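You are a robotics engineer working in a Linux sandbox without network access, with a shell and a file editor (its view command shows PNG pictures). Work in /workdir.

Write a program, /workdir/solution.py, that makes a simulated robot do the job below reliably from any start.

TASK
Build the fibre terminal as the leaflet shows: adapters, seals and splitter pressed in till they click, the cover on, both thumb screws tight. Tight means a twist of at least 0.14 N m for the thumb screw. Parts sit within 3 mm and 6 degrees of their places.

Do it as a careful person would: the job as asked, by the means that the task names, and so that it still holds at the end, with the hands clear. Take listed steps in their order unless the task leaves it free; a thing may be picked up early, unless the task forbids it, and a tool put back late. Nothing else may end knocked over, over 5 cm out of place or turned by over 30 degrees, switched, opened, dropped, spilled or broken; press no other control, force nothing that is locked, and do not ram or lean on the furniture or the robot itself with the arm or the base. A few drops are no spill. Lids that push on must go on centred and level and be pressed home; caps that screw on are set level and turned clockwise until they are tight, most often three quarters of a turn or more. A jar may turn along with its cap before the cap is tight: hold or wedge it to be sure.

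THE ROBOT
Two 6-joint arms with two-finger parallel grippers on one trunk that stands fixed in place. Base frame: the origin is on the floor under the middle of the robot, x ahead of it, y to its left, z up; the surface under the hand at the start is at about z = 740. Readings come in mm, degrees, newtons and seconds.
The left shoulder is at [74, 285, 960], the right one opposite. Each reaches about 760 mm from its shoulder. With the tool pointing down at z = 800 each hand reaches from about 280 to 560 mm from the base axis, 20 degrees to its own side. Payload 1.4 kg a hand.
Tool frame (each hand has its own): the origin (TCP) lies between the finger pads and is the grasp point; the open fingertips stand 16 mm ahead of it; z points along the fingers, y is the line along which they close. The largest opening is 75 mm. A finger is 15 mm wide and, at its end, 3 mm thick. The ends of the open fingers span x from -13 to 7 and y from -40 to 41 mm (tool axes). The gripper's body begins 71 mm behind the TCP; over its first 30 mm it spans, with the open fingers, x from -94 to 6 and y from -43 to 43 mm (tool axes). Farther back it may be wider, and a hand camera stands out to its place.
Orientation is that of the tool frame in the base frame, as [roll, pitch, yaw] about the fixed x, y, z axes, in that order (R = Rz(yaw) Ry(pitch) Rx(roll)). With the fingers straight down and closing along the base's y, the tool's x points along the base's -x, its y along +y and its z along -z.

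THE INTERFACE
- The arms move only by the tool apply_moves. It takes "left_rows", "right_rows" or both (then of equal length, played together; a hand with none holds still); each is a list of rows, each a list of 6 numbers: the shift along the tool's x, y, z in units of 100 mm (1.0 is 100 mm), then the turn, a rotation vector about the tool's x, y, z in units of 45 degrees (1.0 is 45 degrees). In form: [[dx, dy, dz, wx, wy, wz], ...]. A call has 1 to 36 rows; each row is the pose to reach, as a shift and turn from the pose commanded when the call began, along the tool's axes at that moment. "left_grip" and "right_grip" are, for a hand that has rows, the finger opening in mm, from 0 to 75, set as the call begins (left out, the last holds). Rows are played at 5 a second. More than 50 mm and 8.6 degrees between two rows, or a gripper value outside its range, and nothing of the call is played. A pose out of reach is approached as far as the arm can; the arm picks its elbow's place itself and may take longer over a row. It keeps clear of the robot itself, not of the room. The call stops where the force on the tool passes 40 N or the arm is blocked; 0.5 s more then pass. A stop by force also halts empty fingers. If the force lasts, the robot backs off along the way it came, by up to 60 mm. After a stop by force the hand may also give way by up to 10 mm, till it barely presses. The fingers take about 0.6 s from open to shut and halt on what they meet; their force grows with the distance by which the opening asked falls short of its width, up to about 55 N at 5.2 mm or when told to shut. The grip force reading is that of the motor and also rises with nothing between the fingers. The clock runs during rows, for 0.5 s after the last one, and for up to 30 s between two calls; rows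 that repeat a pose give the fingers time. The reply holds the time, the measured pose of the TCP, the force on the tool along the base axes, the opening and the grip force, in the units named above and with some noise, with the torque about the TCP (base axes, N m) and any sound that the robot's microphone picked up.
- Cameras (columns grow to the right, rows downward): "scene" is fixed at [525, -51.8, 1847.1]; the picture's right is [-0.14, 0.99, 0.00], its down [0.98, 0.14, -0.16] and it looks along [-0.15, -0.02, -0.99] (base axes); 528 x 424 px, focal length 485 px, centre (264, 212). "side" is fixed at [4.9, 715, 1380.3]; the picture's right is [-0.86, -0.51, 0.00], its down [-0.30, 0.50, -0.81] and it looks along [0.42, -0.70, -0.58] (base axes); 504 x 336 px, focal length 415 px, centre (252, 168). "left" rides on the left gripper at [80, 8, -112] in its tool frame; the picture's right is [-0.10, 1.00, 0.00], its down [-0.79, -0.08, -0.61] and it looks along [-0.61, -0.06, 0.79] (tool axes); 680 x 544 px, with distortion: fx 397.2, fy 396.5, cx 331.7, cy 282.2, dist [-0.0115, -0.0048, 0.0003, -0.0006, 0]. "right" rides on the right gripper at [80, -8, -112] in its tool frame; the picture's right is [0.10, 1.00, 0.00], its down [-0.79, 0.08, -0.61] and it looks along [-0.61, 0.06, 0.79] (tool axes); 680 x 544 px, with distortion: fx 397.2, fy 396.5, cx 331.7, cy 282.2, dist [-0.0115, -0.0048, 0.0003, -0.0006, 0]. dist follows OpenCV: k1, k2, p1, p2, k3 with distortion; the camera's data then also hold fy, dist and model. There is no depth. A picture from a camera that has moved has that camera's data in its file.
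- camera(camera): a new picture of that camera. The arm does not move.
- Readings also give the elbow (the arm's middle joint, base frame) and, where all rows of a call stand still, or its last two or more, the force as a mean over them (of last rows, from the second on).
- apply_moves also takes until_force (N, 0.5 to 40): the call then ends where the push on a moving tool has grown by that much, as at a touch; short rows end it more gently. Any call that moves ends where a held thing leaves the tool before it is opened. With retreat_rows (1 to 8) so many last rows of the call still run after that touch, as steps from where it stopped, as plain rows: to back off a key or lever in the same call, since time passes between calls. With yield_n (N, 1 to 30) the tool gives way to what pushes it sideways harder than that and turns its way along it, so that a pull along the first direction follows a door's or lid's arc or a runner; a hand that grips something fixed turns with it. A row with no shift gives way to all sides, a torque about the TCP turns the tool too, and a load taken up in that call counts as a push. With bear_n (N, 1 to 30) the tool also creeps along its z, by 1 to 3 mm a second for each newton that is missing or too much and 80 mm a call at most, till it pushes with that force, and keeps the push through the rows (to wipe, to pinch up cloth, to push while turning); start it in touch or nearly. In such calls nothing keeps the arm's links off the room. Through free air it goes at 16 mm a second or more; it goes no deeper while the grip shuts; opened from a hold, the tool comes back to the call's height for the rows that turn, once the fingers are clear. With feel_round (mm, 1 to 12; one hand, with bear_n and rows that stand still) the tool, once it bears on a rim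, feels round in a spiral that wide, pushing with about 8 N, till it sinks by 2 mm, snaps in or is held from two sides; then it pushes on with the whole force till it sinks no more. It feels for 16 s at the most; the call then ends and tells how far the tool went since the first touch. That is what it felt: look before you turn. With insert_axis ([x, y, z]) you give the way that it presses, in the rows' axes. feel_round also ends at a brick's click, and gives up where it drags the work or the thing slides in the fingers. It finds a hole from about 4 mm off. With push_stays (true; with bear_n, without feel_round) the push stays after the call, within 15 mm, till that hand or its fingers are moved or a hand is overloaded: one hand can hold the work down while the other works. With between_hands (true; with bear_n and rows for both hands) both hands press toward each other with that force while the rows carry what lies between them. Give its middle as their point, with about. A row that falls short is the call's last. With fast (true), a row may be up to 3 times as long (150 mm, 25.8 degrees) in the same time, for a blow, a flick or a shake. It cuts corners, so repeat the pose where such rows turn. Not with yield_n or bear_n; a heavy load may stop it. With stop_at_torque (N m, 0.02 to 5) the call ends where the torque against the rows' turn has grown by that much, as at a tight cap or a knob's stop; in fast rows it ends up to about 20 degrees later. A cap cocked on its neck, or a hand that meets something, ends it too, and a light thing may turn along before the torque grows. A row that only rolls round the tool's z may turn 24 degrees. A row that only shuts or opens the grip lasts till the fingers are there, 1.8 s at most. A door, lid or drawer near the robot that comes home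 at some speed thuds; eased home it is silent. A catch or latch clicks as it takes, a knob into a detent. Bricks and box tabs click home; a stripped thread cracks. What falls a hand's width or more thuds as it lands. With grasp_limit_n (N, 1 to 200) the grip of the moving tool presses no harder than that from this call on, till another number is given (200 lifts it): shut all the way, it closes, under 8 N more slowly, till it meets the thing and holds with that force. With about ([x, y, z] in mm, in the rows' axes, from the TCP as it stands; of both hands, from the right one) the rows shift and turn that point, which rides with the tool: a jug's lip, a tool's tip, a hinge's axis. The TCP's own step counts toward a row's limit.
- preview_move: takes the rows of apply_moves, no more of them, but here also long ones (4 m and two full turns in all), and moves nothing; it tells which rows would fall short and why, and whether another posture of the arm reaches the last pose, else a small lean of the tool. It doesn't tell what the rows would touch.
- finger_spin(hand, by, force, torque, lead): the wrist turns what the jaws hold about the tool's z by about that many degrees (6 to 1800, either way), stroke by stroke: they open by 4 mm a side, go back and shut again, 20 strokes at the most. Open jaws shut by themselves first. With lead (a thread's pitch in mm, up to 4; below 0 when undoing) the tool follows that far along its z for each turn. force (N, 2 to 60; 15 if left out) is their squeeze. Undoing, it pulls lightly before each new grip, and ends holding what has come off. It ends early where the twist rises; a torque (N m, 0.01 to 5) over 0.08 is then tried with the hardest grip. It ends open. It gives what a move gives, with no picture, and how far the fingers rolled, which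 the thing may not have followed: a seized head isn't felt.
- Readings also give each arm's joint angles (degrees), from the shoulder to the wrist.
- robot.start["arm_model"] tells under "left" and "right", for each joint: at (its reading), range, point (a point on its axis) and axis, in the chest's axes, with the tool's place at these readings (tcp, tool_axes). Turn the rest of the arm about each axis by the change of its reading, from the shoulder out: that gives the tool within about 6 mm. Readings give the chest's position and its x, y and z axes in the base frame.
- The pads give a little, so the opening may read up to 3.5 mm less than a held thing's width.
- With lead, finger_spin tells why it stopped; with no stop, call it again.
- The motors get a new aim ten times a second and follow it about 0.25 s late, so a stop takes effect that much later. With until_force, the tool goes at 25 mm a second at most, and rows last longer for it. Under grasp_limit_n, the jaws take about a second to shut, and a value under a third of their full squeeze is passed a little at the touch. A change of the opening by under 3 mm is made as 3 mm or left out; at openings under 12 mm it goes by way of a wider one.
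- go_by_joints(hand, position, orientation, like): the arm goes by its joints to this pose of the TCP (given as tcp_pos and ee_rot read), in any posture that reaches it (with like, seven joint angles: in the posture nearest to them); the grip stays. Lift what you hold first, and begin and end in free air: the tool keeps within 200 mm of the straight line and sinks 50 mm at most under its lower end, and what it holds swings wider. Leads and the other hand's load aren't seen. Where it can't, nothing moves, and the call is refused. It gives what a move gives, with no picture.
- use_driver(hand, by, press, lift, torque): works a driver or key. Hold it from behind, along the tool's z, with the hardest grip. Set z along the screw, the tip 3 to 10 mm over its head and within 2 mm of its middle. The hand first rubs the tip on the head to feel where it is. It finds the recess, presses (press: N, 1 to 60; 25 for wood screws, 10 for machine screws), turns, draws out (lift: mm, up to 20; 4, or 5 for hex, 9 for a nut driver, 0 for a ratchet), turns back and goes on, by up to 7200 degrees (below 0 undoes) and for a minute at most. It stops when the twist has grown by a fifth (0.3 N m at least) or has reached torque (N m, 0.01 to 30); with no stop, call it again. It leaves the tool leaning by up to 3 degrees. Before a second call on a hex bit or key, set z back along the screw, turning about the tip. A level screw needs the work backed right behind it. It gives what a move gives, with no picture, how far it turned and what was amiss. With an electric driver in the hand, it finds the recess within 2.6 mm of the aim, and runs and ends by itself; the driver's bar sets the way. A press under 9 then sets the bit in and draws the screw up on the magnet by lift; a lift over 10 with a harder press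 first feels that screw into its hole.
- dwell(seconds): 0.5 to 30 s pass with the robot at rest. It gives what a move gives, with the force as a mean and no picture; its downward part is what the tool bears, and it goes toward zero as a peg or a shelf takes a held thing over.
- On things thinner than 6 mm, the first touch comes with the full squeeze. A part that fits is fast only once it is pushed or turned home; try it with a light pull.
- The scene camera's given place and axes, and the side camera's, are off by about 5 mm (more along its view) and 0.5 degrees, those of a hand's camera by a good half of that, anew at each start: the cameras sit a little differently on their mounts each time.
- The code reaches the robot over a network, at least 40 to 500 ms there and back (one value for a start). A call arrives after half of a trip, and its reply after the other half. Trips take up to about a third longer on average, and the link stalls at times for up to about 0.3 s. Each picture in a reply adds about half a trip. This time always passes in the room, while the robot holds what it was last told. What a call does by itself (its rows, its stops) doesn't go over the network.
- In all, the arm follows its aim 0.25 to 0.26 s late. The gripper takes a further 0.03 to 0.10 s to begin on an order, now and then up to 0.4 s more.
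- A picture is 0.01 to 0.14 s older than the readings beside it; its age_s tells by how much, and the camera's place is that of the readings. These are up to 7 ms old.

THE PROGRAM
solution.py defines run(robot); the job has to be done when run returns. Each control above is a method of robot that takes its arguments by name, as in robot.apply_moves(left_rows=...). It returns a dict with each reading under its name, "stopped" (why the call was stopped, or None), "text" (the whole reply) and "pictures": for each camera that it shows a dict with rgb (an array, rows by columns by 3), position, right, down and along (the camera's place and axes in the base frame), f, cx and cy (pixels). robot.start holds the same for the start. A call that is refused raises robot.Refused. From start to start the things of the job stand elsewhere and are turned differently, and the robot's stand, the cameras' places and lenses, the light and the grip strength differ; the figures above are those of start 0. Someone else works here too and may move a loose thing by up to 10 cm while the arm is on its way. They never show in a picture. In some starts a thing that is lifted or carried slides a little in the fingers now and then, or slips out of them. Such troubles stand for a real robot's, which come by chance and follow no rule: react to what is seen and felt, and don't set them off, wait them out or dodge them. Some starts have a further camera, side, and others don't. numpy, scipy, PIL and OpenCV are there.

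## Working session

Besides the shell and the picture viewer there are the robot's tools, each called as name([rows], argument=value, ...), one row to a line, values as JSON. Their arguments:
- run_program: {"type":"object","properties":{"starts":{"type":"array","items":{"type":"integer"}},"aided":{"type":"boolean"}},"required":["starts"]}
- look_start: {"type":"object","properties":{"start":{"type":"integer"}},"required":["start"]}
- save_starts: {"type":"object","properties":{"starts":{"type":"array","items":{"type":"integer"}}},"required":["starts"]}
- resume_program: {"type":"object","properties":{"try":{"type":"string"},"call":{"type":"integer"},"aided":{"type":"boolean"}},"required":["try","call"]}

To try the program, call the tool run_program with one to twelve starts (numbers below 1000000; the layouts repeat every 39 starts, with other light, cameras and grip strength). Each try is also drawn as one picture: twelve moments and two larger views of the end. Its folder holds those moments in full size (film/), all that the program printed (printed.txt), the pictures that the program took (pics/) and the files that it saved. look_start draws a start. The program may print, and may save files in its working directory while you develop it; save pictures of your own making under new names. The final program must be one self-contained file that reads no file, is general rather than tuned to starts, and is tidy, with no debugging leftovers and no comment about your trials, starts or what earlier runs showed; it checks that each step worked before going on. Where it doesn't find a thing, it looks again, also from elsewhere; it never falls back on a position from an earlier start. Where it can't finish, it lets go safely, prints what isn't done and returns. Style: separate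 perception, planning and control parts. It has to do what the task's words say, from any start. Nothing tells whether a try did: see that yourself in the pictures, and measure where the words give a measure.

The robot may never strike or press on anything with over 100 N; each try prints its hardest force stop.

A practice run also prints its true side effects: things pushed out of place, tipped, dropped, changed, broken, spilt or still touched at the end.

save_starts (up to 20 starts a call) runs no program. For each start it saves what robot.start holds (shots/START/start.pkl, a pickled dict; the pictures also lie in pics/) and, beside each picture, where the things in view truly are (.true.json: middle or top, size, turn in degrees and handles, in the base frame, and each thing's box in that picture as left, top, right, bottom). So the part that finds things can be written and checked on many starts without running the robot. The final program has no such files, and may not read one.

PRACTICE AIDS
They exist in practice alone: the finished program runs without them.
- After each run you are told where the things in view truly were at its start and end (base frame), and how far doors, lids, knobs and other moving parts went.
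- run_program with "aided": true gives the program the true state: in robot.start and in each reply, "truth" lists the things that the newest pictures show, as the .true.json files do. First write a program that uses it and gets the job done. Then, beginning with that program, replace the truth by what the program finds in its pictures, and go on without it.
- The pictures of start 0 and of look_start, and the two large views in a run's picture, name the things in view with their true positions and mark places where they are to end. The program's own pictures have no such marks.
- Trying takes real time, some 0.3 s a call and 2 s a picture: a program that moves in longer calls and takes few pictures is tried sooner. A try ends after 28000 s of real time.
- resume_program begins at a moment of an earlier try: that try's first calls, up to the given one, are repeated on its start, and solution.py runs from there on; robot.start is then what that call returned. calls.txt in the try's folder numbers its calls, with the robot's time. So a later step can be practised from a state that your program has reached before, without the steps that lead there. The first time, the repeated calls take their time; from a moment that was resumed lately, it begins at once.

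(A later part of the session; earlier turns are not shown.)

```bash
cd /workdir; cat src/i_chart.py src/j_world.py src/k_grasps.py
```

```text
# =============================================================================
# Perception: finding things by their paint, on a chart of the table
# =============================================================================

CELL, CHART_LOW, CHART_SIZE = 2.0, np.array([160.0, -560.0]), (351, 561)
GRID = CHART_LOW + CELL * np.stack(np.indices(CHART_SIZE), -1)


def cells(points):
    """Row and column indices of the chart's cells under these points."""
    at = np.clip((points[..., :2] - CHART_LOW) / CELL + 0.5, 0, np.subtract(CHART_SIZE, 1)).astype(int)
    return at[..., 0], at[..., 1]


def footprint(points):
    """Mask of the convex outline of these points on the chart."""
    outline = cv2.convexHull(np.round(((points[:, :2] - CHART_LOW) / CELL)[:, ::-1]).astype(np.int32))
    return cv2.fillConvexPoly(np.zeros(CHART_SIZE, np.uint8), outline, 1) > 0


def disc(radius):
    return cv2.getStructuringElement(cv2.MORPH_ELLIPSE, (2 * round(radius / CELL) + 1,) * 2)


def grown(mask, margin):
    """The mask made wider by a margin in mm, or narrower by a negative one."""
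    return (cv2.dilate if margin > 0 else cv2.erode)(mask.astype(np.uint8), disc(abs(margin))) > 0


def largest(mask):
    count, labels, stats, _ = cv2.connectedComponentsWithStats(mask.astype(np.uint8), connectivity=4)
    return labels == 1 + stats[1:, cv2.CC_STAT_AREA].argmax() if count > 1 else mask


class Chart:
    """A picture laid flat on the table and sorted by paint, with the table's own colour as the yardstick."""

    HEIGHT = TABLE + 8

    def __init__(self, view):
        self.eye = view.pose[:3, 3]
        local = carry(inverse(view.pose), np.dstack([GRID, np.full(CHART_SIZE, self.HEIGHT)]))
        pixels, self.distance = view.project(local), np.linalg.norm(local, axis=2)
        self.shown = view.shows(pixels) & (np.minimum(local[..., 2], self.eye[2] - self.HEIGHT) > 0.45 * self.distance)
        red, green, blue = np.log(view.colours(pixels) + 4).transpose(2, 0, 1)
        red, blue = red - green, blue - green
        plain = (self.shown & (np.abs(red + 0.03) < 0.1) & (np.abs(blue - 0.03) < 0.08) & (np.abs(green - 5) < 0.5)
                 & (np.abs(GRID[..., 0] - 500) < 170) & (np.abs(GRID[..., 1]) < 480))
        if plain.sum() < 300:
            plain, self.shown = ~plain, np.zeros(CHART_SIZE, bool)
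        red, blue, light = (channel - np.median(channel[plain]) for channel in (red, blue, green))
        hue, strength = np.degrees(np.arctan2(red, -blue)), np.hypot(red, blue)
        neutral = np.hypot(cv2.blur(red, (3, 3)), cv2.blur(blue, (3, 3))) < 0.045
        levels = np.clip(128 + 200 * light * (self.shown & neutral), 0, 255).astype(np.uint8)
        glare = light - (cv2.medianBlur(levels, 91) - 128.0) / 200

        def vivid(low, high, least):
            return (hue > low) & (hue < high) & (strength > least) & (light > -1.7)

        paints = {"table": neutral & (np.abs(glare) < 0.35), "white": (glare > 0.09) & (strength < 0.13),
                  "black": (light < -0.75) & (strength < 0.3), "cream": vivid(0, 50, 0.1) & (strength < 0.45),
                  "green": vivid(-100, -40, 0.35), "blue": vivid(-170, -115, 0.35),
                  "yellow": vivid(-15, 10, 0.6) & (light > -0.3), "brass": vivid(8, 30, 0.42),
                  "orange": vivid(30, 80, 0.35)}
        paints["pale"] = paints["cream"] | paints["white"]
        self.paints = {name: paint & self.shown for name, paint in paints.items()}

    def outline(self, thing):
        """The cells that a thing covers in this picture."""
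        rays = thing.points - self.eye
        return footprint(self.eye + rays * (self.HEIGHT - self.eye[2]) / np.minimum(rays[:, 2:], -20))

    def blobs(self, kind, taken):
        """Middles of the patches of a small kind's paint that show whole and are about its size."""
        paint = grown(grown(self.paints[kind.paint] & ~taken, 3), -3)
        count, labels, stats, middles = cv2.connectedComponentsWithStats(paint.astype(np.uint8))
        cut = labels[grown(~self.shown, 3)]
        return [CHART_LOW + CELL * middles[k, ::-1] for k in range(1, count)
                if kind.area[0] < stats[k, cv2.CC_STAT_AREA] * CELL ** 2 < kind.area[1] and k not in cut]

    def matches(self, kind, taken, count=3):
        """The spots where the paint looks most like a large kind's pattern."""
        paint, known = self.paints[kind.paint] & ~taken, self.shown & ~taken
        if paint.sum() * CELL ** 2 < 1500:
            return []
        signs = cv2.blur((2 * paint - 1.0) * known, (2, 2))[::2, ::2].astype(np.float32)
        offsets, yaws, scores = 2 * CELL * (np.stack(np.indices((77, 77)), -1) - 38), np.arange(0, 180, 6), []
        for yaw in yaws:
            local = np.abs(offsets @ turn(2, yaw)[:2, :2])
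            kernel, inner = 0, False
            for *size, sign in kind.pattern:
                within = np.all(local <= size, -1)
                band, inner = within & ~np.asarray(inner), within
                kernel = kernel + band / band.sum() * sign / sum(other[2] == sign for other in kind.pattern) / 2
            scores.append(cv2.filter2D(signs, -1, kernel, borderType=cv2.BORDER_CONSTANT))
        best, which = np.max(scores, 0), np.argmax(scores, 0)
        tops = np.argwhere((best >= cv2.dilate(best, np.ones((15, 15), np.uint8))) & (best > 0.3))
        tops = sorted(map(tuple, tops), key=lambda at: -best[at])[:count]
        return [planar(*GRID[::2, ::2][at], TABLE, yaws[which[at]]) for at in tops]


def locate(view, guesses, reach, slant=0.6):
    """The best fit among guessed things, each of which may be `reach` mm off, and the fit itself."""
    found, camera = [], inverse(view.pose)
    for _, group in itertools.groupby(guesses, key=lambda guess: guess.rest):
        group = list(group)
        thing, poses = group[0], [camera @ guess.pose for guess in group]
        distance = np.linalg.norm(carry(camera, thing.middle))
        cov = spread((reach, reach, 2 * slant, slant, slant, 10),
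                     inverse(thing.pose) @ raised(thing.spot, thing.rest.height))
        fits = [search(view, thing.kind.shape, poses, cov, reach * view.focal[0] / distance + 2, tries=4)]
        if thing.rest.twins == 1:
            spot = thing.at(view.pose @ fits[0].pose).spot
            reverse = camera @ spot @ turn(2, 180) @ thing.kind.lying(thing.rest)
            fits.append(search(view, thing.kind.shape, [reverse], cov, 4 * view.focal[0] / distance + 2, tries=1))
        found += [(replace(thing.at(view.pose @ fit.pose), doubt=distance / 80, quality=fit.quality), fit)
                  for fit in fits]
    return max(found, key=lambda pair: (pair[1].quality - 0.5) * pair[1].count if pair[1].quality > 0.5 else pair[1].quality - 1)


def any_way(kind, spot):
    """A small thing on a spot in each way that it can lie."""
    return [Thing(kind, rest, spot @ turn(2, yaw)) for rest in kind.rests if rest.stable
            for yaw in range(0, 360 // rest.twins, 15)]


def spot_large(view, chart, kind, taken=False, slant=0.6, level=0.0):
    """The best fit of a large thing anywhere in the picture, standing this high over the table, or None."""
    rest, found = kind.rests[0], []
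    for spot in chart.matches(kind, np.asarray(taken)):
        spot[:3, 3] += (chart.eye - spot[:3, 3]) * level / (chart.eye[2] - TABLE)
        guesses = [Thing(kind, rest, spot @ turn(2, side + yaw))
                   for side in range(0, 360 // rest.twins, 180) for yaw in (-4, 0, 4)]
        found.append(locate(view, guesses, 10 + rest.height, slant))
    return max(found, key=lambda pair: pair[1].quality, default=None)
# =============================================================================
# Perception: what is known of the table and the things on it
# =============================================================================

GOOD_FIT = 0.55


class World:
    """The loose things, the seats that are filled, and where there is table. The case is the calibration's landmark."""

    def __init__(self, calibration):
        self.calibration = calibration
        self.loose, self.filled, self.proud, self.last_lost = [], [], [], None
        self.table, self.specks, self.trodden = np.zeros((3, *CHART_SIZE), bool)
        self._case, self.case_lost = Thing(CASE, CASE.rests[0], np.eye(4)), True

    @property
    def case(self):
        self._case.spot = self.calibration.landmark
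        return self._case

    def seated(self, seat):
        return Thing(seat.kind, seat.kind.rests[0], self.calibration.landmark @ seat.place)

    @property
    def things(self):
        return [self.case, *map(self.seated, self.filled), *self.loose]

    def of_kind(self, kind):
        return [thing for thing in self.loose if thing.kind is kind]

    def missing(self, kind):
        return kind.count - sum(thing.kind is kind for thing in self.things)

    def mask_of_fitted(self, view):
        mask = view.hidden.copy()
        for seat in self.filled:
            if seat.kind is not COVER:
                view.hide(carry(inverse(view.pose), self.seated(seat).points), 2, mask)
        return mask

    def overlook(self, views):
        """Find the case in any of a fixed camera's pictures."""
        found = [pair[0] for pair in (spot_large(view, Chart(view), CASE, slant=1.0) for view in views) if pair]
        best = max(found, key=lambda thing: thing.quality, default=None)
        self.case_lost = best is None or best.quality < GOOD_FIT
        self.calibration.place_landmark(shift(450, 0, TABLE) if self.case_lost else best.spot, (10, 10, 1.5))

    def chart_table(self, views):
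        """Chart the table afresh from a fixed camera's pictures, set right by where the case shows in them."""
        guess = inverse(views[0].pose) @ self.case.pose
        fit = max((search(view, CASE.shape, [guess], spread((15, 15, 2, 0.5, 0.5, 2)), 16) for view in views),
                  key=lambda fit: fit.quality)
        for view in views if fit.quality > GOOD_FIT else ():
            view.pose = shift(*(self.case.spot - view.pose @ fit.pose)[:2, 3]) @ view.pose
        self.table = largest(grown(grown(np.any([Chart(view).paints["table"] for view in views], 0), -4), 4))
        self.specks = grown(grown(self.table, 30), -30) & ~self.table

    def see_case(self, view):
        """Follow the case, or the cover on it, in a hand's picture, and calibrate by it. Tells whether it was seen."""
        lids = [seat.place for seat in self.filled if seat.kind is COVER]
        kind, place = (COVER, lids[0]) if lids else (CASE, np.eye(4))
        expected, cov = self.calibration.expect(view.hand, view.joints)
        guess, into = inverse(view.mount) @ expected @ place, twist_map(inverse(place))
        mask, doubt = self.mask_of_fitted(view), np.sqrt(np.trace(cov[:3, :3]))
        if not self.case_lost and len(visible_edges(view, kind.shape, guess, mask).points) < 70:
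            return False
        guesses = [guess @ turn(2, yaw) for yaw in ((-8, -4, 0, 4, 8) if doubt > 8 else (0,))]
        wide = 4 * into @ cov @ into.T + spread((1, 1, 1, 0.3, 0.3, 0.3))
        fit = search(view, kind.shape, guesses, wide, min(4 + 5 * doubt, 70), mask, 3 if doubt > 2.5 else 1)
        if fit.quality < GOOD_FIT or fit.count < 60:
            found = spot_large(view, Chart(view), kind, slant=np.clip(doubt / 4, 0.6, 4), level=place[2, 3])
            if found is None or found[1].quality < GOOD_FIT or found[1].count < 150:
                return False
            fit = found[1]
            if lids and fit.pose[:3, 0] @ guess[:3, 0] < 0:
                fit.pose = fit.pose @ turn(2, 180)
        fit = refine(view, kind.shape, fit.pose, fit.pose, spread((20, 20, 20, 5, 5, 5)), (1.5, 1.5), mask)
        sight = (view.hand, view.joints, view.mount @ fit.pose @ inverse(place),
                 twist_map(place) @ fit.cov @ twist_map(place).T)
        trace("case", view.tag, quality=fit.quality, n=fit.count, doubt=doubt, off=to_twist(inverse(guess) @ fit.pose))  # DEV
        if not self.calibration.observe(*sight, gate=7):
            trace("case re-placed")  # DEV
            self.calibration.place_landmark(view.pose @ fit.pose @ inverse(place), (30, 30, 10))
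            if not self.calibration.observe(*sight, gate=12):
                return False
        view.pose = self.calibration.tool(view.hand, view.joints) @ view.mount
        self.case_lost = False
        return True

    def take_in(self, view):
        """Bring the loose things up to date with a hand's picture."""
        chart = Chart(view)
        self.table |= largest(grown(grown(chart.paints["table"], -4), 4))
        taken = np.zeros(CHART_SIZE, bool)
        for seat in self.filled:
            if seat.kind is not COVER:
                taken |= grown(chart.outline(self.seated(seat)), 5)
        for kind in LOOSE_KINDS:
            self.loose = [thing for thing in self.loose if thing.kind is not kind or not self._gone(chart, thing)]
            if sum(seat.kind is kind for seat in self.filled) < kind.count:
                (self._take_large if kind.pattern else self._take_small)(view, chart, kind, taken)
            for thing in self.of_kind(kind):
                self.trodden |= footprint(thing.points)
                if kind is not COVER:
                    taken |= grown(chart.outline(thing), 3)
        self.trodden |= footprint(self.case.points)

    @staticmethod
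    def _gone(chart, thing):
        outline = chart.outline(thing)
        return chart.paints["table"][outline].mean() > 0.5 and chart.paints[thing.kind.paint][outline].mean() < 0.03

    def _adopt(self, old, new):
        trace("saw", new.kind.name, new.rest.roll, at=new.middle, yaw=heading(new.spot[:3, 0]), q=new.quality, d=new.doubt, old=old and new.middle - old.middle)  # DEV
        if old is None:
            self.loose.append(new)
        else:
            old.become(new)

    def _take_large(self, view, chart, kind, taken):
        old = next(iter(self.of_kind(kind)), None)
        if old is not None:
            if chart.shown[chart.outline(old)].mean() < 0.5:
                return
            new, _ = locate(view, [old], 4 + old.doubt)
            if new.quality > GOOD_FIT:
                if new.doubt < old.doubt or np.linalg.norm(new.middle - old.middle) > 5:
                    self._adopt(old, new)
                return
        found = spot_large(view, chart, kind, taken)
        if found and found[0].quality > GOOD_FIT and chart.shown[chart.outline(found[0])].mean() > 0.6:
            self._adopt(old, found[0])

    def _take_small(self, view, chart, kind, taken):
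        for middle in chart.blobs(kind, taken):
            seen = [(np.linalg.norm(middle - GRID[chart.outline(thing)].mean(0)), k, thing)
                    for k, thing in enumerate(self.of_kind(kind))]
            apart, _, old = min(seen, default=(np.inf, 0, None))
            doubt = chart.distance[cells(middle)] / 80
            if doubt > 6.5 or (apart < 8 and doubt > 0.85 * old.doubt):
                continue
            spot = shift(*middle, self._level(middle))
            spot[:2, 3] += (chart.eye[:2] - middle) * (spot[2, 3] - TABLE) / (chart.eye[2] - chart.HEIGHT)
            new, _ = locate(view, any_way(kind, spot), 9)
            outline = chart.outline(new)
            around = grown(outline, 16) & ~outline & chart.shown
            painted = min(chart.paints[kind.paint][outline].mean() / kind.fill, 1)
            on_leaflet = middle[0] > 580 and chart.paints["table"][around].mean() < 0.3 and spot[2, 3] == TABLE
            if new.quality > GOOD_FIT and new.quality * painted > 0.5 and not on_leaflet:
                self._adopt(old if apart < 18 else None, new)

    def _level(self, point):
        """Height of the face that a small thing would lie on here."""
        faces = {CASE: CASE_FLOOR, DECK: 3.5, COVER: 12.1, HOLDER: 3.0}
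        return max([TABLE] + [thing.spot[2, 3] + faces[thing.kind] for thing in self.things
                              if thing.kind in faces and footprint(thing.points)[cells(point)]])

    def examine(self, view, thing, reach):
        """Measure one loose thing from close by. Tells whether it is still there."""
        new, _ = locate(view, [thing] if reach < 4 or thing.kind.pattern else any_way(thing.kind, thing.spot), reach)
        trace("examined", new.kind.name, new.rest.roll, at=new.middle, yaw=heading(new.spot[:3, 0]), q=new.quality, moved=new.middle - thing.middle)  # DEV
        if new.quality > GOOD_FIT:
            thing.become(new)
        return new.quality > GOOD_FIT

    def standing_proud(self, view, seat, doubt):
        """By how much the part's highest corner is over its seated height; None where it doesn't show in the seat."""
        due, camera = self.seated(seat).pose, inverse(view.pose)
        guesses = [camera @ raised(due, height) for height in np.arange(-4 * (seat.kind is SCREW), seat.mouth, 3)]
        fit = search(view, seat.kind.shape, guesses, spread((doubt, doubt, 3, 2, 2, 1 + doubt / 2)), 3 + 4 * doubt)
        moved = carry(view.pose @ fit.pose, seat.kind.points) - carry(due, seat.kind.points)
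        trace("in seat", seat.kind.name, q=fit.quality, n=fit.count, off=to_twist(inverse(due) @ view.pose @ fit.pose), top=moved[:, 2].max())  # DEV
        return moved[:, 2].max() if fit.quality > 0.4 else None
# =============================================================================
# Planning: the ways to take hold of each kind of thing
# =============================================================================

FINGERTIP, TIP_HALF_WIDTH, FINGER_ROOM = 16.0, 5.6, 12.0


@dataclass(frozen=True)
class Pinch:
    """A hold on a thing at rest: the fingers close along y turned by `yaw`, their axis runs through `point`,
    and their lowest corner is `tips` high. An exact hold is fit for seating the thing."""
    roll: int
    yaw: float
    width: float
    point: tuple
    tips: float = 1.5
    exact: bool = False

    def tool(self, yaw, tilt, steepest=None):
        lean = np.radians(abs(tilt) if steepest is None else steepest)
        depth = (self.point[2] - self.tips - TIP_HALF_WIDTH * np.sin(lean)) / np.cos(lean)
        return pointing_down(self.point, self.yaw + yaw, tilt) @ shift(z=depth - FINGERTIP)


@dataclass(frozen=True, eq=False)
class Grasp:
    """The tool's pose over the spots where a thing is taken and given up, and the thing's pose in the tool frame."""
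    start: Rest
    end: Rest
    take: np.ndarray
    give: np.ndarray
    held: np.ndarray
    width: float
    cost: float
    exact: bool = False
    askew: bool = False

    @property
    def opening(self):
        return min(self.width + FINGER_ROOM * (2 if self.askew else 1), 75.0)


PINCHES = {
    CASE: [Pinch(0, 90, 3, (-93.5, 0, 28), 14), Pinch(0, 90, 3, (93.5, 0, 28), 14), Pinch(0, 0, 3, (0, 68.5, 28), 14)],
    COVER: [Pinch(0, 0, 14, (0, 0, 28), 18, True), Pinch(0, 90, 44, (0, 0, 28), 18)],
    DECK: [Pinch(0, 0, 52, (0, 0, 8), 2, True)],
    ADAPTER: [Pinch(0, 0, 27.4, (0, 0, 7), 1.5, True), Pinch(0, 90, 21.6, (0, 0, 6))],
    SPOOL: [Pinch(0, 0, 43, (0, 0, 14), 3, True), Pinch(0, 0, 43, (0, 0, 16), 9)],
    CAPSULE: [Pinch(0, 0, 20, (0, 0, 14), 9.5, True), Pinch(90, 90, 20, (0, 0, 10), 3), Pinch(180, 90, 20, (0, 0, 9))],
    SPLITTER: [Pinch(0, 0, 22, (0, 0, 12.5), 8, True), Pinch(0, 90, 70, (0, 0, 11), 6),
               Pinch(90, 90, 70, (0, 0, 11), 3), Pinch(180, 90, 70, (0, 0, 7.75))],
    SEAL: [Pinch(0, 0, 13.3, (0, 0, 10), 4, True), Pinch(90, 90, 21.8, (0, 0, 6.65)), Pinch(90, 0, 16.5, (0, 0, 6.65)),
           Pinch(180, 90, 21.8, (0, 0, 8.25))],
    SCREW: [Pinch(90, 90, 21.5, (0, 0, 10.7), 4), Pinch(90, 90, 21.5, (0, -5.5, 10.7), 6),
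            Pinch(90, 0, 30, (0, 9.2, 10.7), 4), Pinch(180, 90, 21.5, (0, 0, 6.5))],
}
TILTS = (0, 12, -12, 24, -24, 35, -35, 45, 52)
# Tilts at taking and at giving up. A thing set down nearly on its next side drops onto it; one that is seated can't.
FLIPS = ((40, -32), (45, -27), (35, -37), (-32, 40), (-27, 45), (-37, 35))
FULL_FLIPS = ((45, -45), (40, -50), (35, -55), (-37, 53), (-32, 58))


def carrying_grasps(kind, rest, pinch, yaw):
    for tilt in TILTS:
        tool, exact = pinch.tool(yaw, tilt), pinch.exact and abs(tilt) < 30
        cost = (tilt / (18 if exact else 30)) ** 2 + (0 if pinch is PINCHES[kind][0] else 1 if pinch.width < 60 else 2)
        held = inverse(tool) @ kind.lying(rest)
        yield Grasp(rest, rest, tool, tool, held, pinch.width, cost, exact)
        if tilt == 45 and pinch.width < 45 and rest.twins <= 2 and kind is not CASE:
            for skew in (-25, 25):
                yield Grasp(rest, rest, pinch.tool(yaw + skew, tilt), tool, held, pinch.width, cost + 5, askew=True)


def flipping_grasps(kind, rest, pinch, yaw):
    """Grasps that roll the thing about the fingers' closing axis by a quarter turn toward upright."""
    end = next(other for other in kind.rests if other.roll == rest.roll - 90)
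    for first, second in FLIPS if end.stable else FULL_FLIPS:
        take, give = pinch.tool(yaw, first), pinch.tool(yaw, second, abs(first))
        pose = give @ inverse(take) @ kind.lying(rest)
        if abs(angle_between(pose[:3, 2], Z) - end.roll) < 30:
            give = turn(2, 180 if pose[1, 2] > 0.5 else 0) @ raised(give, -carry(pose, kind.points)[:, 2].min())
            held = inverse(take) @ kind.lying(rest) if end.stable else inverse(give)
            yield Grasp(rest, end, take, give, held, pinch.width, 0.02 * abs(abs(first) - 40), exact=not end.stable)


def grasps_of(kind):
    for pinch in PINCHES[kind]:
        rest = next(rest for rest in kind.rests if rest.roll == pinch.roll)
        for yaw in (0, 180) if rest.twins == 1 or rest.roll else (0,):
            yield from carrying_grasps(kind, rest, pinch, yaw)
            if rest.roll and pinch.yaw == 90 and not any(pinch.point[:2]):
                yield from flipping_grasps(kind, rest, pinch, yaw)


GRASPS = {kind: list(grasps_of(kind)) for kind in PINCHES}
```

```bash
cd /workdir; cat src/l_terrain.py src/m_planner.py
```

```text
# =============================================================================
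# Planning: room for the hands
# =============================================================================

LEAFLET_NEAREST, LEAFLET_SLOPE, LEAFLET_HEIGHT = 560.0, 3.5, 280.0
TRUNK_FRONT = 200.0
# Points of the hand in the tool frame: its body, camera and wrist, and those that must stay ahead of the trunk.
BODY = np.concatenate([lattice((-94, -50, -125), (7, 50, -71), 17)[3::4], corners((-94, -50, -125), (7, 50, -71)),
                       carry(shift(80, 0, -112) @ turn(1, -38), corners((-17, -25, -30), (17, 25, 5))),
                       lattice((20, 0, -125), (60, 0, -125), 20), [-44, 0, -200] + 70 * turns(12)[:, :3, 0]])
HAND_ENDS = np.array([(0, 0, 0), (80, 0, -112), (-94, 43, -85), (-94, -43, -85), (-44, 0, -166), (-44, 0, -240)], float)


def finger_points(opening):
    sections, points = np.array(FINGER[::-1], float), []
    for z in (16, 11, 6, 0, -6, -13, -22, -34, -46, -58):
        back, front, thickness = (np.interp(z, sections[:, 0], column) for column in sections.T[1:])
        for x in np.linspace(back, front, 3 if z > 10 else 5):
            points += [(x, side * (opening / 2 + thickness), z) for side in (-1, 1)]
            points += [(x, side * opening / 2, z) for side in (-1, 1) if z > 10]
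    return np.array(points)


def box_points(points):
    """Points that fill the box round these, closely enough to feel any obstacle."""
    return lattice(points.min(0), points.max(0), 18)


def spread_out(poses, points):
    """The points under each pose of a stack."""
    poses = poses.astype(np.float32)
    return np.asarray(points, np.float32) @ poses[:, :3, :3].transpose(0, 2, 1) + poses[:, None, :3, 3]


class Terrain:
    """Heights of all that stands on the table, and the part of the table where things may be set down."""

    def __init__(self, world, without=(), besides=()):
        self.height, self.widened = np.full(CHART_SIZE, TABLE, np.float32), {}
        table = world.table | grown(world.trodden | footprint(world.case.points), 6)
        leaflet = footprint(GRID[table]) & ~table & (GRID[..., 0] > LEAFLET_NEAREST)
        leaflet = grown(largest(grown(leaflet, -20)), 24)
        depth = np.cumsum(np.maximum.accumulate(leaflet, 0), 0) * CELL
        self.height += np.minimum(LEAFLET_SLOPE * depth, LEAFLET_HEIGHT)
        self.taken = depth > 0
        for thing in (*world.things, *besides):
            if thing not in without:
                self.taken |= footprint(thing.points)
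                for hull in thing.kind.shape.hulls:
                    hull = carry(thing.pose, hull)
                    np.maximum(self.height, footprint(hull) * np.float32(hull[:, 2].max()), out=self.height)
        among_things = footprint(GRID[world.trodden | footprint(world.case.points)])
        self.ground = among_things | (grown(among_things, 30) & grown(grown(table, 10), -16))

    def clearance(self, poses, points, margin):
        """For each pose, how high its lowest point is over all that lies within the margin sideways."""
        if margin not in self.widened:
            self.widened[margin] = cv2.dilate(self.height, disc(margin))
        points = spread_out(poses, points)
        return (points[..., 2] - self.widened[margin][cells(points)]).min(1)

    def vacant(self, spots, kind, rest, margin, charted=True):
        """On which spots the thing would lie on charted table, with this margin to all else."""
        free = (self.ground | (not charted)) & ~grown(self.taken, margin)
        outline = box_points(carry(kind.lying(rest), kind.points) * [1, 1, 0])
        vacant = free[cells(spots[:, :3, 3])]
        vacant[vacant] = free[cells(spread_out(spots[vacant], outline))].all(1)
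        return vacant
# =============================================================================
# Planning: which hand takes what, how, and by which way
# =============================================================================

HOVER, HOP_COST, YAWS = 48.0, 3.0, 24
LEAST_ELBOW = 30.0  # the elbow is not to be straighter than this


def strain(calibration, hand, poses, rise=HOVER):
    """Cost of reaching each tool pose from above; infinite where a joint or the trunk is in the way."""
    joints = calibration.postures(hand, np.stack([poses, raised(poses, rise)]))
    room, elbow = joint_room(joints).min(0), joints[..., 2].min(0)
    ahead = spread_out(poses, HAND_ENDS)[..., 0].min(1) - TRUNK_FRONT
    cost = ((np.maximum(16 - room, 0) / 9) ** 2 + (np.maximum(60 - elbow, 0) / 22) ** 2
            + (np.maximum(20 - ahead, 0) / 14) ** 2)
    return np.where((room > 4) & (elbow > LEAST_ELBOW) & (ahead > 0), cost, np.inf)


def entry_pose(seat, place, held, offset=(0, 0, 0), lead=1.0):
    """Tool pose that puts the held part's toe this far from where it enters, with this share of its lead."""
    toe = shift(-seat.toe)
    return place @ shift(z=seat.mouth) @ shift(*offset) @ toe @ turn(1, -seat.lead * lead) @ inverse(held @ toe)


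@dataclass
class Hop:
    """One carry: `take` is the tool's pose over the thing's spot, and `spot` is where the thing is to go."""
    cost: float
    hand: str
    thing: Thing
    grasp: Grasp
    take: np.ndarray
    spot: np.ndarray
    goal: int = None


class Planner:
    """Plans the carrying of one thing among the others. It is not to be set down on the barred part of the table."""

    def __init__(self, world, thing, barred=False, ignoring=(), besides=()):
        self.calibration, self.thing = world.calibration, thing
        self.terrain = Terrain(world, (thing, *ignoring), besides)
        self.terrain.taken |= barred

    def effort(self, hand, poses, opening, care=1.0):
        """Cost of each tool pose: that of reaching it, and more where the hand has little room."""
        cost = strain(self.calibration, hand, poses)
        poses = raised(poses, 4 * (1 - care))
        for points, least, wanted in ((finger_points(opening), (2, 0.3), (8, 0.3)), (BODY, (8, 4), (16, 10))):
            for (margin, height), fine in ((least, np.inf), (wanted, 1.2)):
                able = np.flatnonzero(cost < np.inf)
                cost[able[self.terrain.clearance(poses[able], points, margin) < height]] += fine
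        return cost

    def staging_spots(self):
        """Places for the thing, each in all turns, and for each rest the vacant ones among them.

        They are the places nearest to both shoulders, those nearest to either, and the roomiest.
        """
        kind, terrain = self.thing.kind, self.terrain

        def vacant(points, rest):
            spots = (np.array([shift(*point, TABLE) for point in points]).reshape(-1, 1, 4, 4) @ turns(YAWS))
            spots = spots.reshape(-1, 4, 4)
            return spots, terrain.vacant(spots, kind, rest, 10 if kind.pattern else 20) & rest.stable

        points = GRID[::5, ::5][(terrain.ground & ~terrain.taken)[::5, ::5]]
        points = points[vacant(points, self.thing.rest)[1].reshape(-1, YAWS).any(1)]
        reaches = np.array([np.linalg.norm(points - shoulder(hand)[:2], axis=1) for hand in SIDES])
        room = cv2.distanceTransform(np.uint8(~terrain.taken), cv2.DIST_L2, 5)[cells(points)] * CELL
        chosen = []
        for merit, spacing in ((reaches.max(0), 22), (np.abs(reaches.min(0) - 400), 45),
                               (np.maximum(reaches.min(0), 470) - np.minimum(room, 120), 45)):
            for _ in range(22):
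                if np.any(merit < np.inf):
                    chosen.append(points[merit.argmin()])
                    merit = np.where(np.linalg.norm(points - chosen[-1], axis=1) < spacing, np.inf, merit)
        return vacant(chosen, self.thing.rest)[0], {rest: vacant(chosen, rest)[1] for rest in kind.rests}

    def _efforts_at(self, hand, spots, vacant, tool, opening):
        cost = np.full(len(spots), np.inf)
        cost[vacant] = self.effort(hand, spots[vacant] @ tool, opening)
        return cost

    def _goal_efforts(self, hand, grasp, goals, seats, later):
        if seats is not None and not grasp.exact:
            return np.full(len(goals), np.inf)
        tools = goals @ grasp.give
        cost = strain(self.calibration, hand, tools) if later else self.effort(hand, tools, grasp.opening)
        if seats is None:
            return cost
        entries = np.array([entry_pose(seat, goal, grasp.held) for seat, goal in zip(seats, goals)])
        return np.maximum(cost, strain(self.calibration, hand, entries, 30))

    @cached_property
    def takes(self):
        """For each hand and grasp, the cost of taking the thing in each of its alike turns."""
        spots = self.thing.spot @ turns(self.thing.rest.twins)
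        return {(hand, grasp): self.effort(hand, spots @ grasp.take, grasp.opening) + grasp.cost
                for hand in SIDES for grasp in GRASPS[self.thing.kind] if grasp.start == self.thing.rest}

    @property
    def can_take(self):
        return any(np.any(costs < np.inf) for costs in self.takes.values())

    def next_hop(self, goals, seats=None, later=False):
        """The first hop of the cheapest way onto any of the goal spots, or None.

        Seats say how each goal is entered. Goals that are for later are not gone to at once.
        """
        onward = {}
        for hand, grasp in itertools.product(SIDES, GRASPS[self.thing.kind]):
            cost = self._goal_efforts(hand, grasp, goals, seats, later)
            onward[hand, grasp] = cost.min(), goals[cost.argmin()], int(cost.argmin())
        if later:
            onward = self._staged(onward)
        elif self._first_hop(onward).cost > HOP_COST:
            staged = self._staged(onward)
            onward = {choice: min(onward[choice], staged[choice], key=lambda way: way[0]) for choice in onward}
        hop = self._first_hop(onward)
        return hop if hop.cost < np.inf else None

    def _first_hop(self, onward):
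        hand, grasp = min(self.takes, key=lambda choice: self.takes[choice].min() + onward[choice][0])
        (cost, spot, goal), takes = onward[hand, grasp], self.takes[hand, grasp]
        twin = turns(len(takes))[takes.argmin()]
        return Hop(cost + takes.min(), hand, self.thing, grasp, twin @ grasp.take, spot, goal)

    def _staged(self, direct):
        """For each hand and grasp, the cheapest way on that sets the thing down at least once more."""
        spots, vacant = self.staging_spots()
        staged, takes, gives = dict.fromkeys(direct, (np.inf, None, None)), {}, {}
        for hand, grasp in direct:
            takes[hand, grasp] = self._efforts_at(hand, spots, vacant[grasp.start], grasp.take, grasp.opening)
            gives[hand, grasp] = (takes[hand, grasp] if grasp.give is grasp.take else
                                  self._efforts_at(hand, spots, vacant[grasp.end], grasp.give, grasp.opening))
        carrying = HOP_COST + np.linalg.norm(spots[:, :2, 3] - self.thing.middle[:2], axis=1) / 1000
        for _ in range(3 if len(spots) else 0):
            from_spot = {rest: np.full(len(spots), np.inf) for rest in self.thing.kind.rests}
            for (hand, grasp), cost in takes.items():
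                cost = 1.5 * cost + grasp.cost + min(direct[hand, grasp][0], staged[hand, grasp][0])
                alike = cost.reshape(-1, grasp.start.twins, YAWS // grasp.start.twins).min(1)
                from_spot[grasp.start] = np.minimum(from_spot[grasp.start], np.tile(alike, grasp.start.twins).ravel())
            for (hand, grasp), cost in gives.items():
                cost = cost + carrying + from_spot[grasp.end]
                staged[hand, grasp] = cost.min(), spots[cost.argmin()], None
        return staged

    def hop_into(self, landmark, seats, later=False):
        """The first hop toward any of these seats; its goal is then an index into them."""
        twins = turns(self.thing.kind.rests[0].twins)
        hop = self.next_hop(np.concatenate([landmark @ seat.place @ twins for seat in seats]),
                            [seat for seat in seats for _ in twins], later)
        return hop if hop is None or hop.goal is None else replace(hop, goal=hop.goal // len(twins))

    def place_to_leave(self, hand, grasp):
        """The best vacant spot for the thing as it is held now, how it will lie there and the tool's pose; or None."""
        spots, vacant = self.staging_spots()
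        rest, give = (grasp.end, grasp.give) if grasp.end.stable else (grasp.start, grasp.take)
        cost = self._efforts_at(hand, spots, vacant[rest], give, grasp.opening)
        cost += np.linalg.norm(spots[:, :2, 3] - self.thing.middle[:2], axis=1) / 200
        return (spots[cost.argmin()], rest, give) if np.any(cost < np.inf) else None


def plan_hop(world, things, seats, landmark, barred=False, later=False):
    """The best next hop that brings one of these things toward one of the seats; else one that makes room for it."""
    hops = [Planner(world, thing, barred).hop_into(landmark, seats, later) for thing in things]
    if any(hops):
        return min(filter(None, hops), key=lambda hop: hop.cost)
    for thing in things:
        near = [other for other in world.loose if other is not thing and other.kind in GRASPS
                and np.linalg.norm(other.middle - thing.middle) < 260]
        for other in sorted(near, key=lambda other: np.linalg.norm(other.middle - thing.middle)):
            freed = Planner(world, thing, barred, [other]).hop_into(landmark, seats, later)
            if freed:
                hand = carry(thing.spot @ freed.take, np.r_[BODY, finger_points(75)])
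                hop = Planner(world, other, barred | grown(footprint(hand), 10)).hop_into(
                    landmark, seats_of(other.kind), later=True)
                if hop:
                    return hop
    return None


def screwing_pose(place, yaw=0.0):
    """The tool upright on the head of a screw that stands at this place."""
    return pointing_down(carry(place, (0, 0, 21 + FINGERTIP)), yaw)


def screwing_plan(world, seat):
    """The hand that can turn a screw by the longest strokes, and the yaws at which these begin and end."""
    plans, place = [], world.case.spot @ seat.place
    for hand in SIDES:
        yaws = heading(place[:3, 3] - shoulder(hand)) + np.arange(120, -121, -5)
        able = strain(world.calibration, hand, np.array([screwing_pose(place, yaw) for yaw in yaws]), 30) < 2.5
        runs = [list(run) for good, run in itertools.groupby(range(len(yaws)), able.__getitem__) if good]
        plans += [(len(run), hand, (yaws[run[0]], yaws[run[-1]])) for run in runs if len(run) > 10]
    if not plans:
        raise Trouble("no hand can turn the screw")
    return max(plans)[1:]


def pushing_plan(world, seat):
    """The hand that can best press on a part's top with its shut fingertips, and its pose in the case's frame."""
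    top = carry(seat.place, (0, 0, seat.kind.points[:, 2].max()))
    poses = np.array([pointing_down(top, yaw, tilt) @ shift(z=-FINGERTIP) for tilt in (0, 15, 30) for yaw in range(0, 360, 30)])
    costs = {hand: strain(world.calibration, hand, world.case.spot @ poses) + np.arange(len(poses)) // 12 for hand in SIDES}
    hand = min(costs, key=lambda hand: costs[hand].min())
    if costs[hand].min() == np.inf:
        raise Trouble(f"no hand can press on the {seat.kind.name}")
    return hand, poses[costs[hand].argmin()]


def work_cost(world, spots):
    """How awkward the work would be with the case on each of these spots."""
    total = np.zeros(len(spots))
    for seat in itertools.chain(*STEPS):
        lying = world.of_kind(seat.kind)
        near_hand = "left" if lying and np.mean([thing.middle[1] for thing in lying]) > 0 else "right"
        twins = turns(min(seat.kind.rests[0].twins, 8))
        tools = [(seat.place @ twin @ grasp.give, grasp.cost) for twin in twins for grasp in GRASPS[seat.kind]
                 if grasp.exact]
        total += np.min([strain(world.calibration, hand, spots @ tool) + cost + HOP_COST * (hand != near_hand)
                         for hand in SIDES for tool, cost in tools], 0)
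        if seat.kind is SCREW:
            heads = spots @ screwing_pose(seat.place)
            total += np.min([np.sort([strain(world.calibration, hand, heads @ twin, 25) for twin in turns(12)], 0)[5]
                             for hand in SIDES], 0)
    return total


def case_place(world):
    """A spot that makes the work easier than where the case stands, with the things in its way; or None."""
    case, movable = world.case, [thing for thing in world.loose if thing.kind in GRASPS]
    spots = np.concatenate([shift(*point, TABLE) @ turns(YAWS) for point in lattice((320, -320), (540, 160), 20)])
    planner = Planner(world, case, ignoring=movable)
    spots = spots[planner.terrain.vacant(spots, CASE, CASE.rests[0], 14)]
    in_way = np.zeros((len(spots), len(movable)), bool)
    for k, thing in enumerate(movable):
        offsets = box_points(thing.points)[None, :, :2] - spots[:, None, :2, 3]
        in_way[:, k] = np.all(np.abs(offsets @ spots[:, :2, :2]) < [95 + 24, 70 + 24], -1).any(1)
    carrying = np.min([takes.min() + strain(world.calibration, hand, spots @ grasp.give)
                       for (hand, grasp), takes in planner.takes.items()], 0)
    cost = 4 * HOP_COST + np.minimum(carrying, 3 * HOP_COST) + work_cost(world, spots)
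    cost += in_way @ [HOP_COST * (2 if thing.kind.pattern else 0.8) for thing in movable]
    present = work_cost(world, case.spot[None])[0]
    trace("case places", n=len(spots), present=present, best=cost.min(initial=999))  # DEV
    for k in np.argsort(cost)[:10]:
        if cost[k] < present and planner.next_hop(spots[k, None]):
            moved = [replace(case, spot=spots[k])]
            return spots[k], [thing for thing, under in zip(movable, in_way[k]) if under or not
                              Planner(world, thing, ignoring=[case], besides=moved).can_take]
    return None


def route(world, hand, start, goal, points, without=()):
    """Joint waypoints from one posture to another that keep these points of the hand clear of everything."""
    terrain, up = Terrain(world, without), -np.eye(6)[1]

    def drawn_in(joints):
        hub = backward(hand, pointing_down(shoulder(hand) + [370, 0, -70]))
        return np.r_[np.clip(joints[0], -35, 35), hub[1:5], np.clip(joints[5], -90, 90)]

    def room(waypoints):
        legs = [np.linspace(a, b, 3 + int(np.abs(b - a).max() / 4)) for a, b in zip([start, *waypoints], waypoints)]
        poses = np.array([world.calibration.tool(hand, joints) for joints in np.concatenate(legs)])
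        left = np.minimum(terrain.clearance(poses, points, 12),
                          spread_out(poses, HAND_ENDS)[..., 0].min(1) - TRUNK_FRONT + 15)
        return left.min() - min(15, left[0] - 1, left[-1] - 1)

    ways = [[goal]] + [[start + lift * up, goal + lift * up, goal] for lift in (4, 9, 16)]
    ways += [[start + lift * up, drawn_in(start), drawn_in(goal), goal + lift * up, goal] for lift in (0, 8)]
    return next((way for way in ways if room(way) >= 0), None) or max(ways, key=room)


class Viewpoints:
    """Poses from which a hand can look at the table, of which each is used once."""

    POINTS = np.c_[lattice((230, -490), (730, 510), 20), np.zeros(26 * 51) + TABLE + 8]

    def __init__(self, view):
        self.hand, self.lens = view.hand, view
        base, side = shoulder(self.hand), SIDES[self.hand]
        self.poses = np.array([pointing_down((x, y * side, z), heading((x - base[0], y * side - base[1])) + yaw, tilt)
                               for x, y, z in lattice((270, -430, 835), (570, 110, 955), 60)
                               for yaw in (-75, -35, 0, 35, 75) for tilt in (-20, 0, 20, 40)])
        self.poses = self.poses[joint_room(backward(self.hand, self.poses)) > 8]
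        self.unused = np.ones(len(self.poses), bool)

    def usable(self, world):
        able = self.unused & (strain(world.calibration, self.hand, self.poses, 0) < 1)
        points = np.concatenate([BODY, finger_points(75)[:8]])
        return np.flatnonzero(able)[Terrain(world).clearance(self.poses[able], points, 36) > 30]

    def showing(self, which, points):
        """For each of these poses, which of the points it shows from above and near enough."""
        cameras = self.poses[which] @ self.lens.mount
        rays = (points - cameras[:, None, :3, 3]).astype(np.float32)
        local, distance = rays @ cameras[:, :3, :3].astype(np.float32), np.linalg.norm(rays, axis=2)
        return ((distance < 420) & (np.minimum(local[..., 2], -rays[..., 2]) > 0.62 * distance)
                & self.lens.shows(self.lens.project(local), self.roomy, 35))

    @cached_property
    def roomy(self):
        return cv2.dilate(self.lens.hidden, np.ones((61, 61), np.uint8))

    def of_case(self, world, count):
        """Poses that show the case well, in postures that differ as much as may be, in a handy order."""
        which = self.usable(world)
        share = self.showing(which, box_points(world.case.points)[::3]).mean(1)
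        which = which[np.argsort(-share)][:max(np.sum(share > 0.7 * share.max()), count)]
        joints, chosen = backward(self.hand, self.poses[which]), [0]
        apart = np.linalg.norm(joints[:, None] - joints, axis=2)
        while len(chosen) < count:
            chosen.append(apart[chosen].min(0).argmax())
        for k in range(1, count):
            chosen[k:] = sorted(chosen[k:], key=lambda other: apart[chosen[k - 1], other])
        self.unused[which[chosen]] = False
        return self.poses[which[chosen]]

    def best(self, world, interest):
        """The pose that shows most of what is of interest among POINTS: its worth, its index and what it shows."""
        which = self.usable(world)
        shown = self.showing(which, self.POINTS)
        best = (shown @ interest).argmax()
        return shown[best] @ interest, which[best], shown[best]
```

```bash
cd /workdir; cat src/n_hand.py
```

```text
# =============================================================================
# Control: a hand at work
# =============================================================================

FULL_SQUEEZE = 200.0
SQUEEZES = {CAPSULE: 20.0, SPOOL: 20.0, DECK: 28.0}
NUDGES = 0.45 * np.array([(0, 0, 0), (0, 1, 0), (0, -1, 0), (1, 0, 0), (-1, 0, 0), (1.4, 1.8, 0), (-1.4, -1.8, 0),
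                          (-1.8, 1.4, 0), (1.8, -1.4, 0)])
PROUD = 1.8  # mm over its seat from which a part is not home


class Hand:
    """An arm with its camera, and the thing that it carries."""

    def __init__(self, robot, name, world):
        self.robot, self.name, self.world = robot, name, world
        self.arm, self.load, self.parked = Arm(robot, name, world.calibration), None, False
        self.home = backward(name, pointing_down((300, -450 * SIDES[name], 950)))
        self.mount = find_mount(name, robot.start["pictures"][name], self.arm.width)
        self.viewpoints = Viewpoints(self._view(robot.start))

    def _view(self, reply):
        return HandView(reply["pictures"][self.name], self.world.calibration, self.name, self.arm.joints,
                        self.mount, self.arm.width)

    def look(self, case_doubt=0.0):
        """Take a picture, and follow the load and the case in it. Returns it, and whether the case showed."""
        view = self._view(self.robot.camera(camera=self.name))
        keep_view(self, view)  # DEV
        if self.load:
            self.load.track(view)
            view.hide_on_tool(self.load.points)
        if self.load and self.load.kind is CASE:
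            return view, False
        self.world.calibration.loosen(case_doubt * np.array([1, 1, 0.6]))
        return view, self.world.see_case(view)

    def travel(self, joints, opening=None):
        """Go to a posture by a way that is clear of everything."""
        points, without = [BODY, finger_points(max(self.arm.width, opening or 0))], []
        if self.load:
            points.append(box_points(self.load.points))
            without = [self.world.case] * (self.load.kind is CASE)
        self.parked = False
        self.arm.follow(route(self.world, self.name, self.arm.joints, joints, np.concatenate(points), without), opening)

    def fly(self, pose, opening=None):
        self.travel(self.arm.joints_for(pose), opening)

    def rise(self, height=HOVER):
        """Go straight up, as far as the arm reaches."""
        poses = np.array([raised(self.arm.pose, step) for step in np.linspace(0, height, 7)])
        within = joint_room(self.world.calibration.postures(self.name, poses)) > 2
        self.arm.line(poses[max(np.cumprod(within).sum() - 1, 0)], 12, free=False)

    def park(self):
        if not self.parked:
            self.travel(self.home, 75)
            self.arm.jump(self.home)
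            self.parked = True

    def _measure(self, thing, reach):
        """Look at a thing from close by. Returns the picture."""
        view, case_seen = self.look()
        if thing.kind is CASE and not case_seen:
            self.world.case_lost = True
            raise Trouble("the case is not where it was")
        if thing.kind is not CASE and not self.world.examine(view, thing, reach):
            self.world.loose.remove(thing)
        return view

    def pick(self, hop):
        """Take a thing and lift it. Tells whether it lay as planned; if not, it is left alone."""
        arm, world, thing, grasp = self.arm, self.world, hop.thing, hop.grasp

        def tool():
            return (world.case if thing.kind is CASE else thing).spot @ hop.take

        def as_planned():
            return thing in world.things and thing.rest == grasp.start and np.all(np.less(gap(planned, tool()), (12, 12)))

        planned = tool()
        self.fly(raised(planned, HOVER), grasp.opening)
        world.take_in(self._measure(thing, 5 + thing.doubt))
        if not as_planned() or Planner(world, thing).effort(self.name, tool()[None], grasp.opening, 0.5)[0] == np.inf:
            return False
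        arm.settle(raised(tool(), 20), 15)
        self._measure(thing, 2)
        if not as_planned():
            self.rise(HOVER - 20)
            return False
        arm.settle(tool())
        arm.grip(0, grasp_limit_n=SQUEEZES.get(thing.kind, FULL_SQUEEZE))
        trace("gripped", thing.kind.name, width=arm.width, due=grasp.width, off=pose_error(arm.pose, tool()))  # DEV
        thing.doubt = 6.0
        if not max(grasp.width - 3.5, 1.2) < arm.width < grasp.width + 2:
            raise Trouble(f"the fingers did not close on the {thing.kind.name} as they should")
        self.load = Load(thing.kind, grasp, from_twist(to_twist(inverse(arm.pose) @ tool()) * [1, 0, 1, 0, 1, 0]) @ grasp.held)
        if thing.kind is not CASE:
            world.loose.remove(thing)
        self.rise()
        self.look()
        return True

    def release(self):
        opening, self.load = self.load.grasp.opening, None
        self.arm.grip(opening)
        self.rise()

    def put(self, spot, rest, give):
        """Set the load down on a spot, over which the tool is to have the pose `give`."""
        arm, world, load = self.arm, self.world, self.load
        tool = spot @ give @ load.grasp.held @ inverse(load.pose)
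        self.fly(raised(tool, HOVER))
        if load.kind is not CASE:
            world.take_in(self.look()[0])
        if not Terrain(world, [world.case] * (load.kind is CASE)).vacant(spot[None], load.kind, rest, 3, False)[0]:
            raise Trouble(f"the place for the {load.kind.name} is taken")
        tool = spot @ give @ load.grasp.held @ inverse(load.pose)
        arm.line(raised(tool, 10), 15)
        arm.line(raised(tool, -1.5), 5, free=False)
        self.release()
        if load.kind is CASE:
            world.calibration.place_landmark(spot, (5, 5, 3))
            self._measure(world.case, 0)
        else:
            world.loose.append(Thing(load.kind, rest, spot))
            world.take_in(self._measure(world.loose[-1], 8))

    def _sight_case(self, over):
        """Find the case anew from over a seat; past a load that hides it, from beside."""
        aside = [over @ shift(x, y) for x in (0, -60, 60, 120) for y in (130, -130)] * (self.load.kind is COVER)
        planner = Planner(self.world, None)
        aside = [pose for pose in aside if strain(planner.calibration, self.name, pose[None], 0)[0] < np.inf
                 and planner.terrain.clearance(pose[None], box_points(self.load.points), 12)[0] > 10]
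        before = self.world.case.spot
        for pose in aside[:4] or [over]:
            self.fly(pose)
            if self.look(3)[1]:
                if np.any(np.greater(gap(before, self.world.case.spot), (15, 8))):
                    raise Trouble("the case has been moved")
                return
        self.world.case_lost = True
        raise Trouble("the case is not where it was")

    def insert(self, seat, place):
        """Put the load into its seat, at this pose in the case's frame, and press it home."""
        arm, world, load = self.arm, self.world, self.load
        start, sink = np.array([2.0 * bool(seat.toe), 0, 0]), 8.0 if seat.kind is SCREW else 5.0

        def tool(offset, lead=1.0):
            return entry_pose(seat, world.case.spot @ place, load.pose, offset, lead)

        def mouth():
            return world.case.spot @ place @ shift(-seat.toe, 0, seat.mouth)

        def toe():
            return carry(load.pose, (-seat.toe, 0, 0))

        def offset():
            return carry(inverse(mouth()) @ arm.pose, toe())

        self._sight_case(tool(start + 40 * Z))
        self.fly(tool(start + 40 * Z))
        arm.line(tool(start + 12 * Z), 12)
        for nudge in start + NUDGES * (3 if seat.kind is SCREW else 1):
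            arm.line(tool(nudge + 0.6 * sink * Z), 8)
            self.look(0.5)
            miss = arm.aim(toe(), mouth() @ shift(*nudge), seat.play)
            before = offset()  # DEV
            arm.dip(toe(), offset()[2] + sink)
            trace("tap", nudge=nudge, miss=miss, before=before, after=offset())  # DEV
            if offset()[2] < -0.45 * sink:
                break
            self.rise(10)
        else:
            raise Trouble(f"the {seat.kind.name} does not enter its seat")
        x, y, _ = offset()
        if seat.toe:
            arm.follow([arm.joints_for(tool((x - along, y, -sink))) for along in (1.7, 3.3, 5)], free=False)
            arm.follow([arm.joints_for(tool((x - 5, y, -sink), lead)) for lead in (0.8, 0.6, 0.4, 0.2, 0)], free=False)
            x, y, _ = offset()
        clicks, home = arm.clicks, tool((x, y, -seat.mouth), 0)
        arm.line(home, 4, free=False)
        self._press(home, load.pose[:3, 3], seat, clicks)
        trace("pressed", offset=offset() + seat.mouth * Z, clicks=arm.clicks - clicks)  # DEV
        self.release()
        self._confirm(seat, arm.clicks > clicks)

    def _press(self, pose, point, seat, clicks):
        """Push ever harder, till the seat clicks or has had its hardest push; then ease off."""
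        for force in np.arange(4, seat.push + 1, 4):
            self.arm.press([pose], point, force)
            trace("press", force=force, off=pose_error(self.arm.pose, pose)[:3], read=self.arm.reply[self.name + "_force"], heard=self.arm.reply.get("heard"))  # DEV
            if self.arm.clicks > clicks:
                break
        self.arm.press([pose], point, 0)

    def _confirm(self, seat, clicked):
        """Check by eye that a part which was let go sits in its seat."""
        view = self._view(self.robot.camera(camera=self.name))
        keep_view(self, view)  # DEV
        self.world.calibration.loosen((3, 3, 2))
        case_seen = seat.kind is not COVER and self.world.see_case(view)
        proud = self.world.standing_proud(view, seat, 0.5 if case_seen else 3)
        if proud is None and not clicked:
            raise Trouble(f"the {seat.kind.name} does not show in its seat")
        self.world.filled.append(seat)
        if not clicked and (seat.clicks or proud > PROUD):
            self.world.proud.append(seat)
        if seat.kind is COVER:
            self.world.see_case(view)

    def push_home(self, seat, pose):
        """Press on a part that stands in its seat with the shut fingertips, whose pose is given in the case's frame."""
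        arm, world, clicks = self.arm, self.world, self.arm.clicks
        self.fly(raised(world.case.spot @ pose, HOVER), 0)
        if not self.look(3)[1]:
            world.case_lost = True
            raise Trouble("the case is not where it was")
        arm.settle(raised(world.case.spot @ pose, seat.mouth + 4))
        arm.line(world.case.spot @ pose, 4, free=False)
        self._press(world.case.spot @ pose, (0, 0, FINGERTIP), replace(seat, push=max(seat.push, 20)), clicks)
        self.rise()
        arm.grip(50)
        world.filled.remove(seat)
        world.proud.remove(seat)
        self._confirm(seat, arm.clicks > clicks)


SCREW_PITCH, SCREW_TRAVEL, SCREW_OPENING, SCREW_PUSH = 0.8, 5.0, 35.0, 10.0
FREE_LAG, TWIST_PER_LAG = 0.9, np.radians(JOINT_STIFFNESS[5])  # degrees at most; N m a degree
SNUG, TIGHT, AIMED_AT = 0.12, 0.20, 0.28  # N m


class Screwing:
    """Turns a thumb screw down stroke by stroke. The twist is felt by how far the wrist lags behind its command."""

    def __init__(self, hand, seat, yaws):
        self.hand, self.arm, self.world, self.seat, self.yaws = hand, hand.arm, hand.world, seat, yaws
        self.turned, self.lags = 0.0, []

    def _tool(self, yaw):
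        sunk = min(SCREW_PITCH * self.turned / 360, SCREW_TRAVEL)
        return screwing_pose(raised(self.world.case.spot @ self.seat.place, -sunk), yaw)

    def _turn(self, yaws):
        """Turn through these yaws, bearing down so that the case stays put. Returns the twist at their end."""
        arm, before = self.arm, self.arm.command[5]
        arm.press([self._tool(yaw) for yaw in yaws], (0, 0, 0), SCREW_PUSH)
        self.lags.append((arm.command - arm.read)[5] * np.sign(arm.command[5] - before))
        return (self.lags[-1] - min(np.median(self.lags), FREE_LAG)) * TWIST_PER_LAG

    def _stroke(self, firm):
        """Take hold, turn clockwise and let go. A light hold slips before it can harm the thread."""
        arm, (high, low) = self.arm, self.yaws
        yaws = np.arange(high - 3.5, max(low, high - 70), -3.5) if firm else np.arange(high - 7.5, low, -7.5)
        arm.settle(self._tool(high))
        arm.grip(0, grasp_limit_n=FULL_SQUEEZE if firm else 30)
        if not 17 < arm.width < 25:
            raise Trouble("the fingers did not close on the screw's head")
        twists = []
        for part in np.array_split(yaws, len(yaws) if firm else len(yaws) // 6):
            twists.append(self._turn(part))
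            if twists[-1] > (AIMED_AT if firm else SNUG):
                break
        trace("stroke", firm=firm, turned=self.turned, twists=np.array(twists), lag=np.median(self.lags), width=arm.width)  # DEV
        self.turned += high - part[-1]
        arm.press([self._tool(part[-1] + 2)], (0, 0, 0), 0)
        arm.grip(SCREW_OPENING)
        return max(twists), part[-1]

    def run(self):
        hand, high, firm = self.hand, self.yaws[0], False
        hand.fly(raised(self._tool(high), 30), SCREW_OPENING)
        while self.turned < 12 * 360:
            if not hand.look(1.5)[1]:
                self.world.case_lost = True
                raise Trouble("the cover is not where it was")
            twist, yaw = self._stroke(firm)
            if firm and twist > TIGHT:
                hand.rise(30)
                return
            firm = twist > SNUG
            self.arm.follow([self.arm.joints_for(self._tool(back)) for back in np.arange(high, yaw, -7.5)[::-1]])
        raise Trouble("the screw does not get tight")
```

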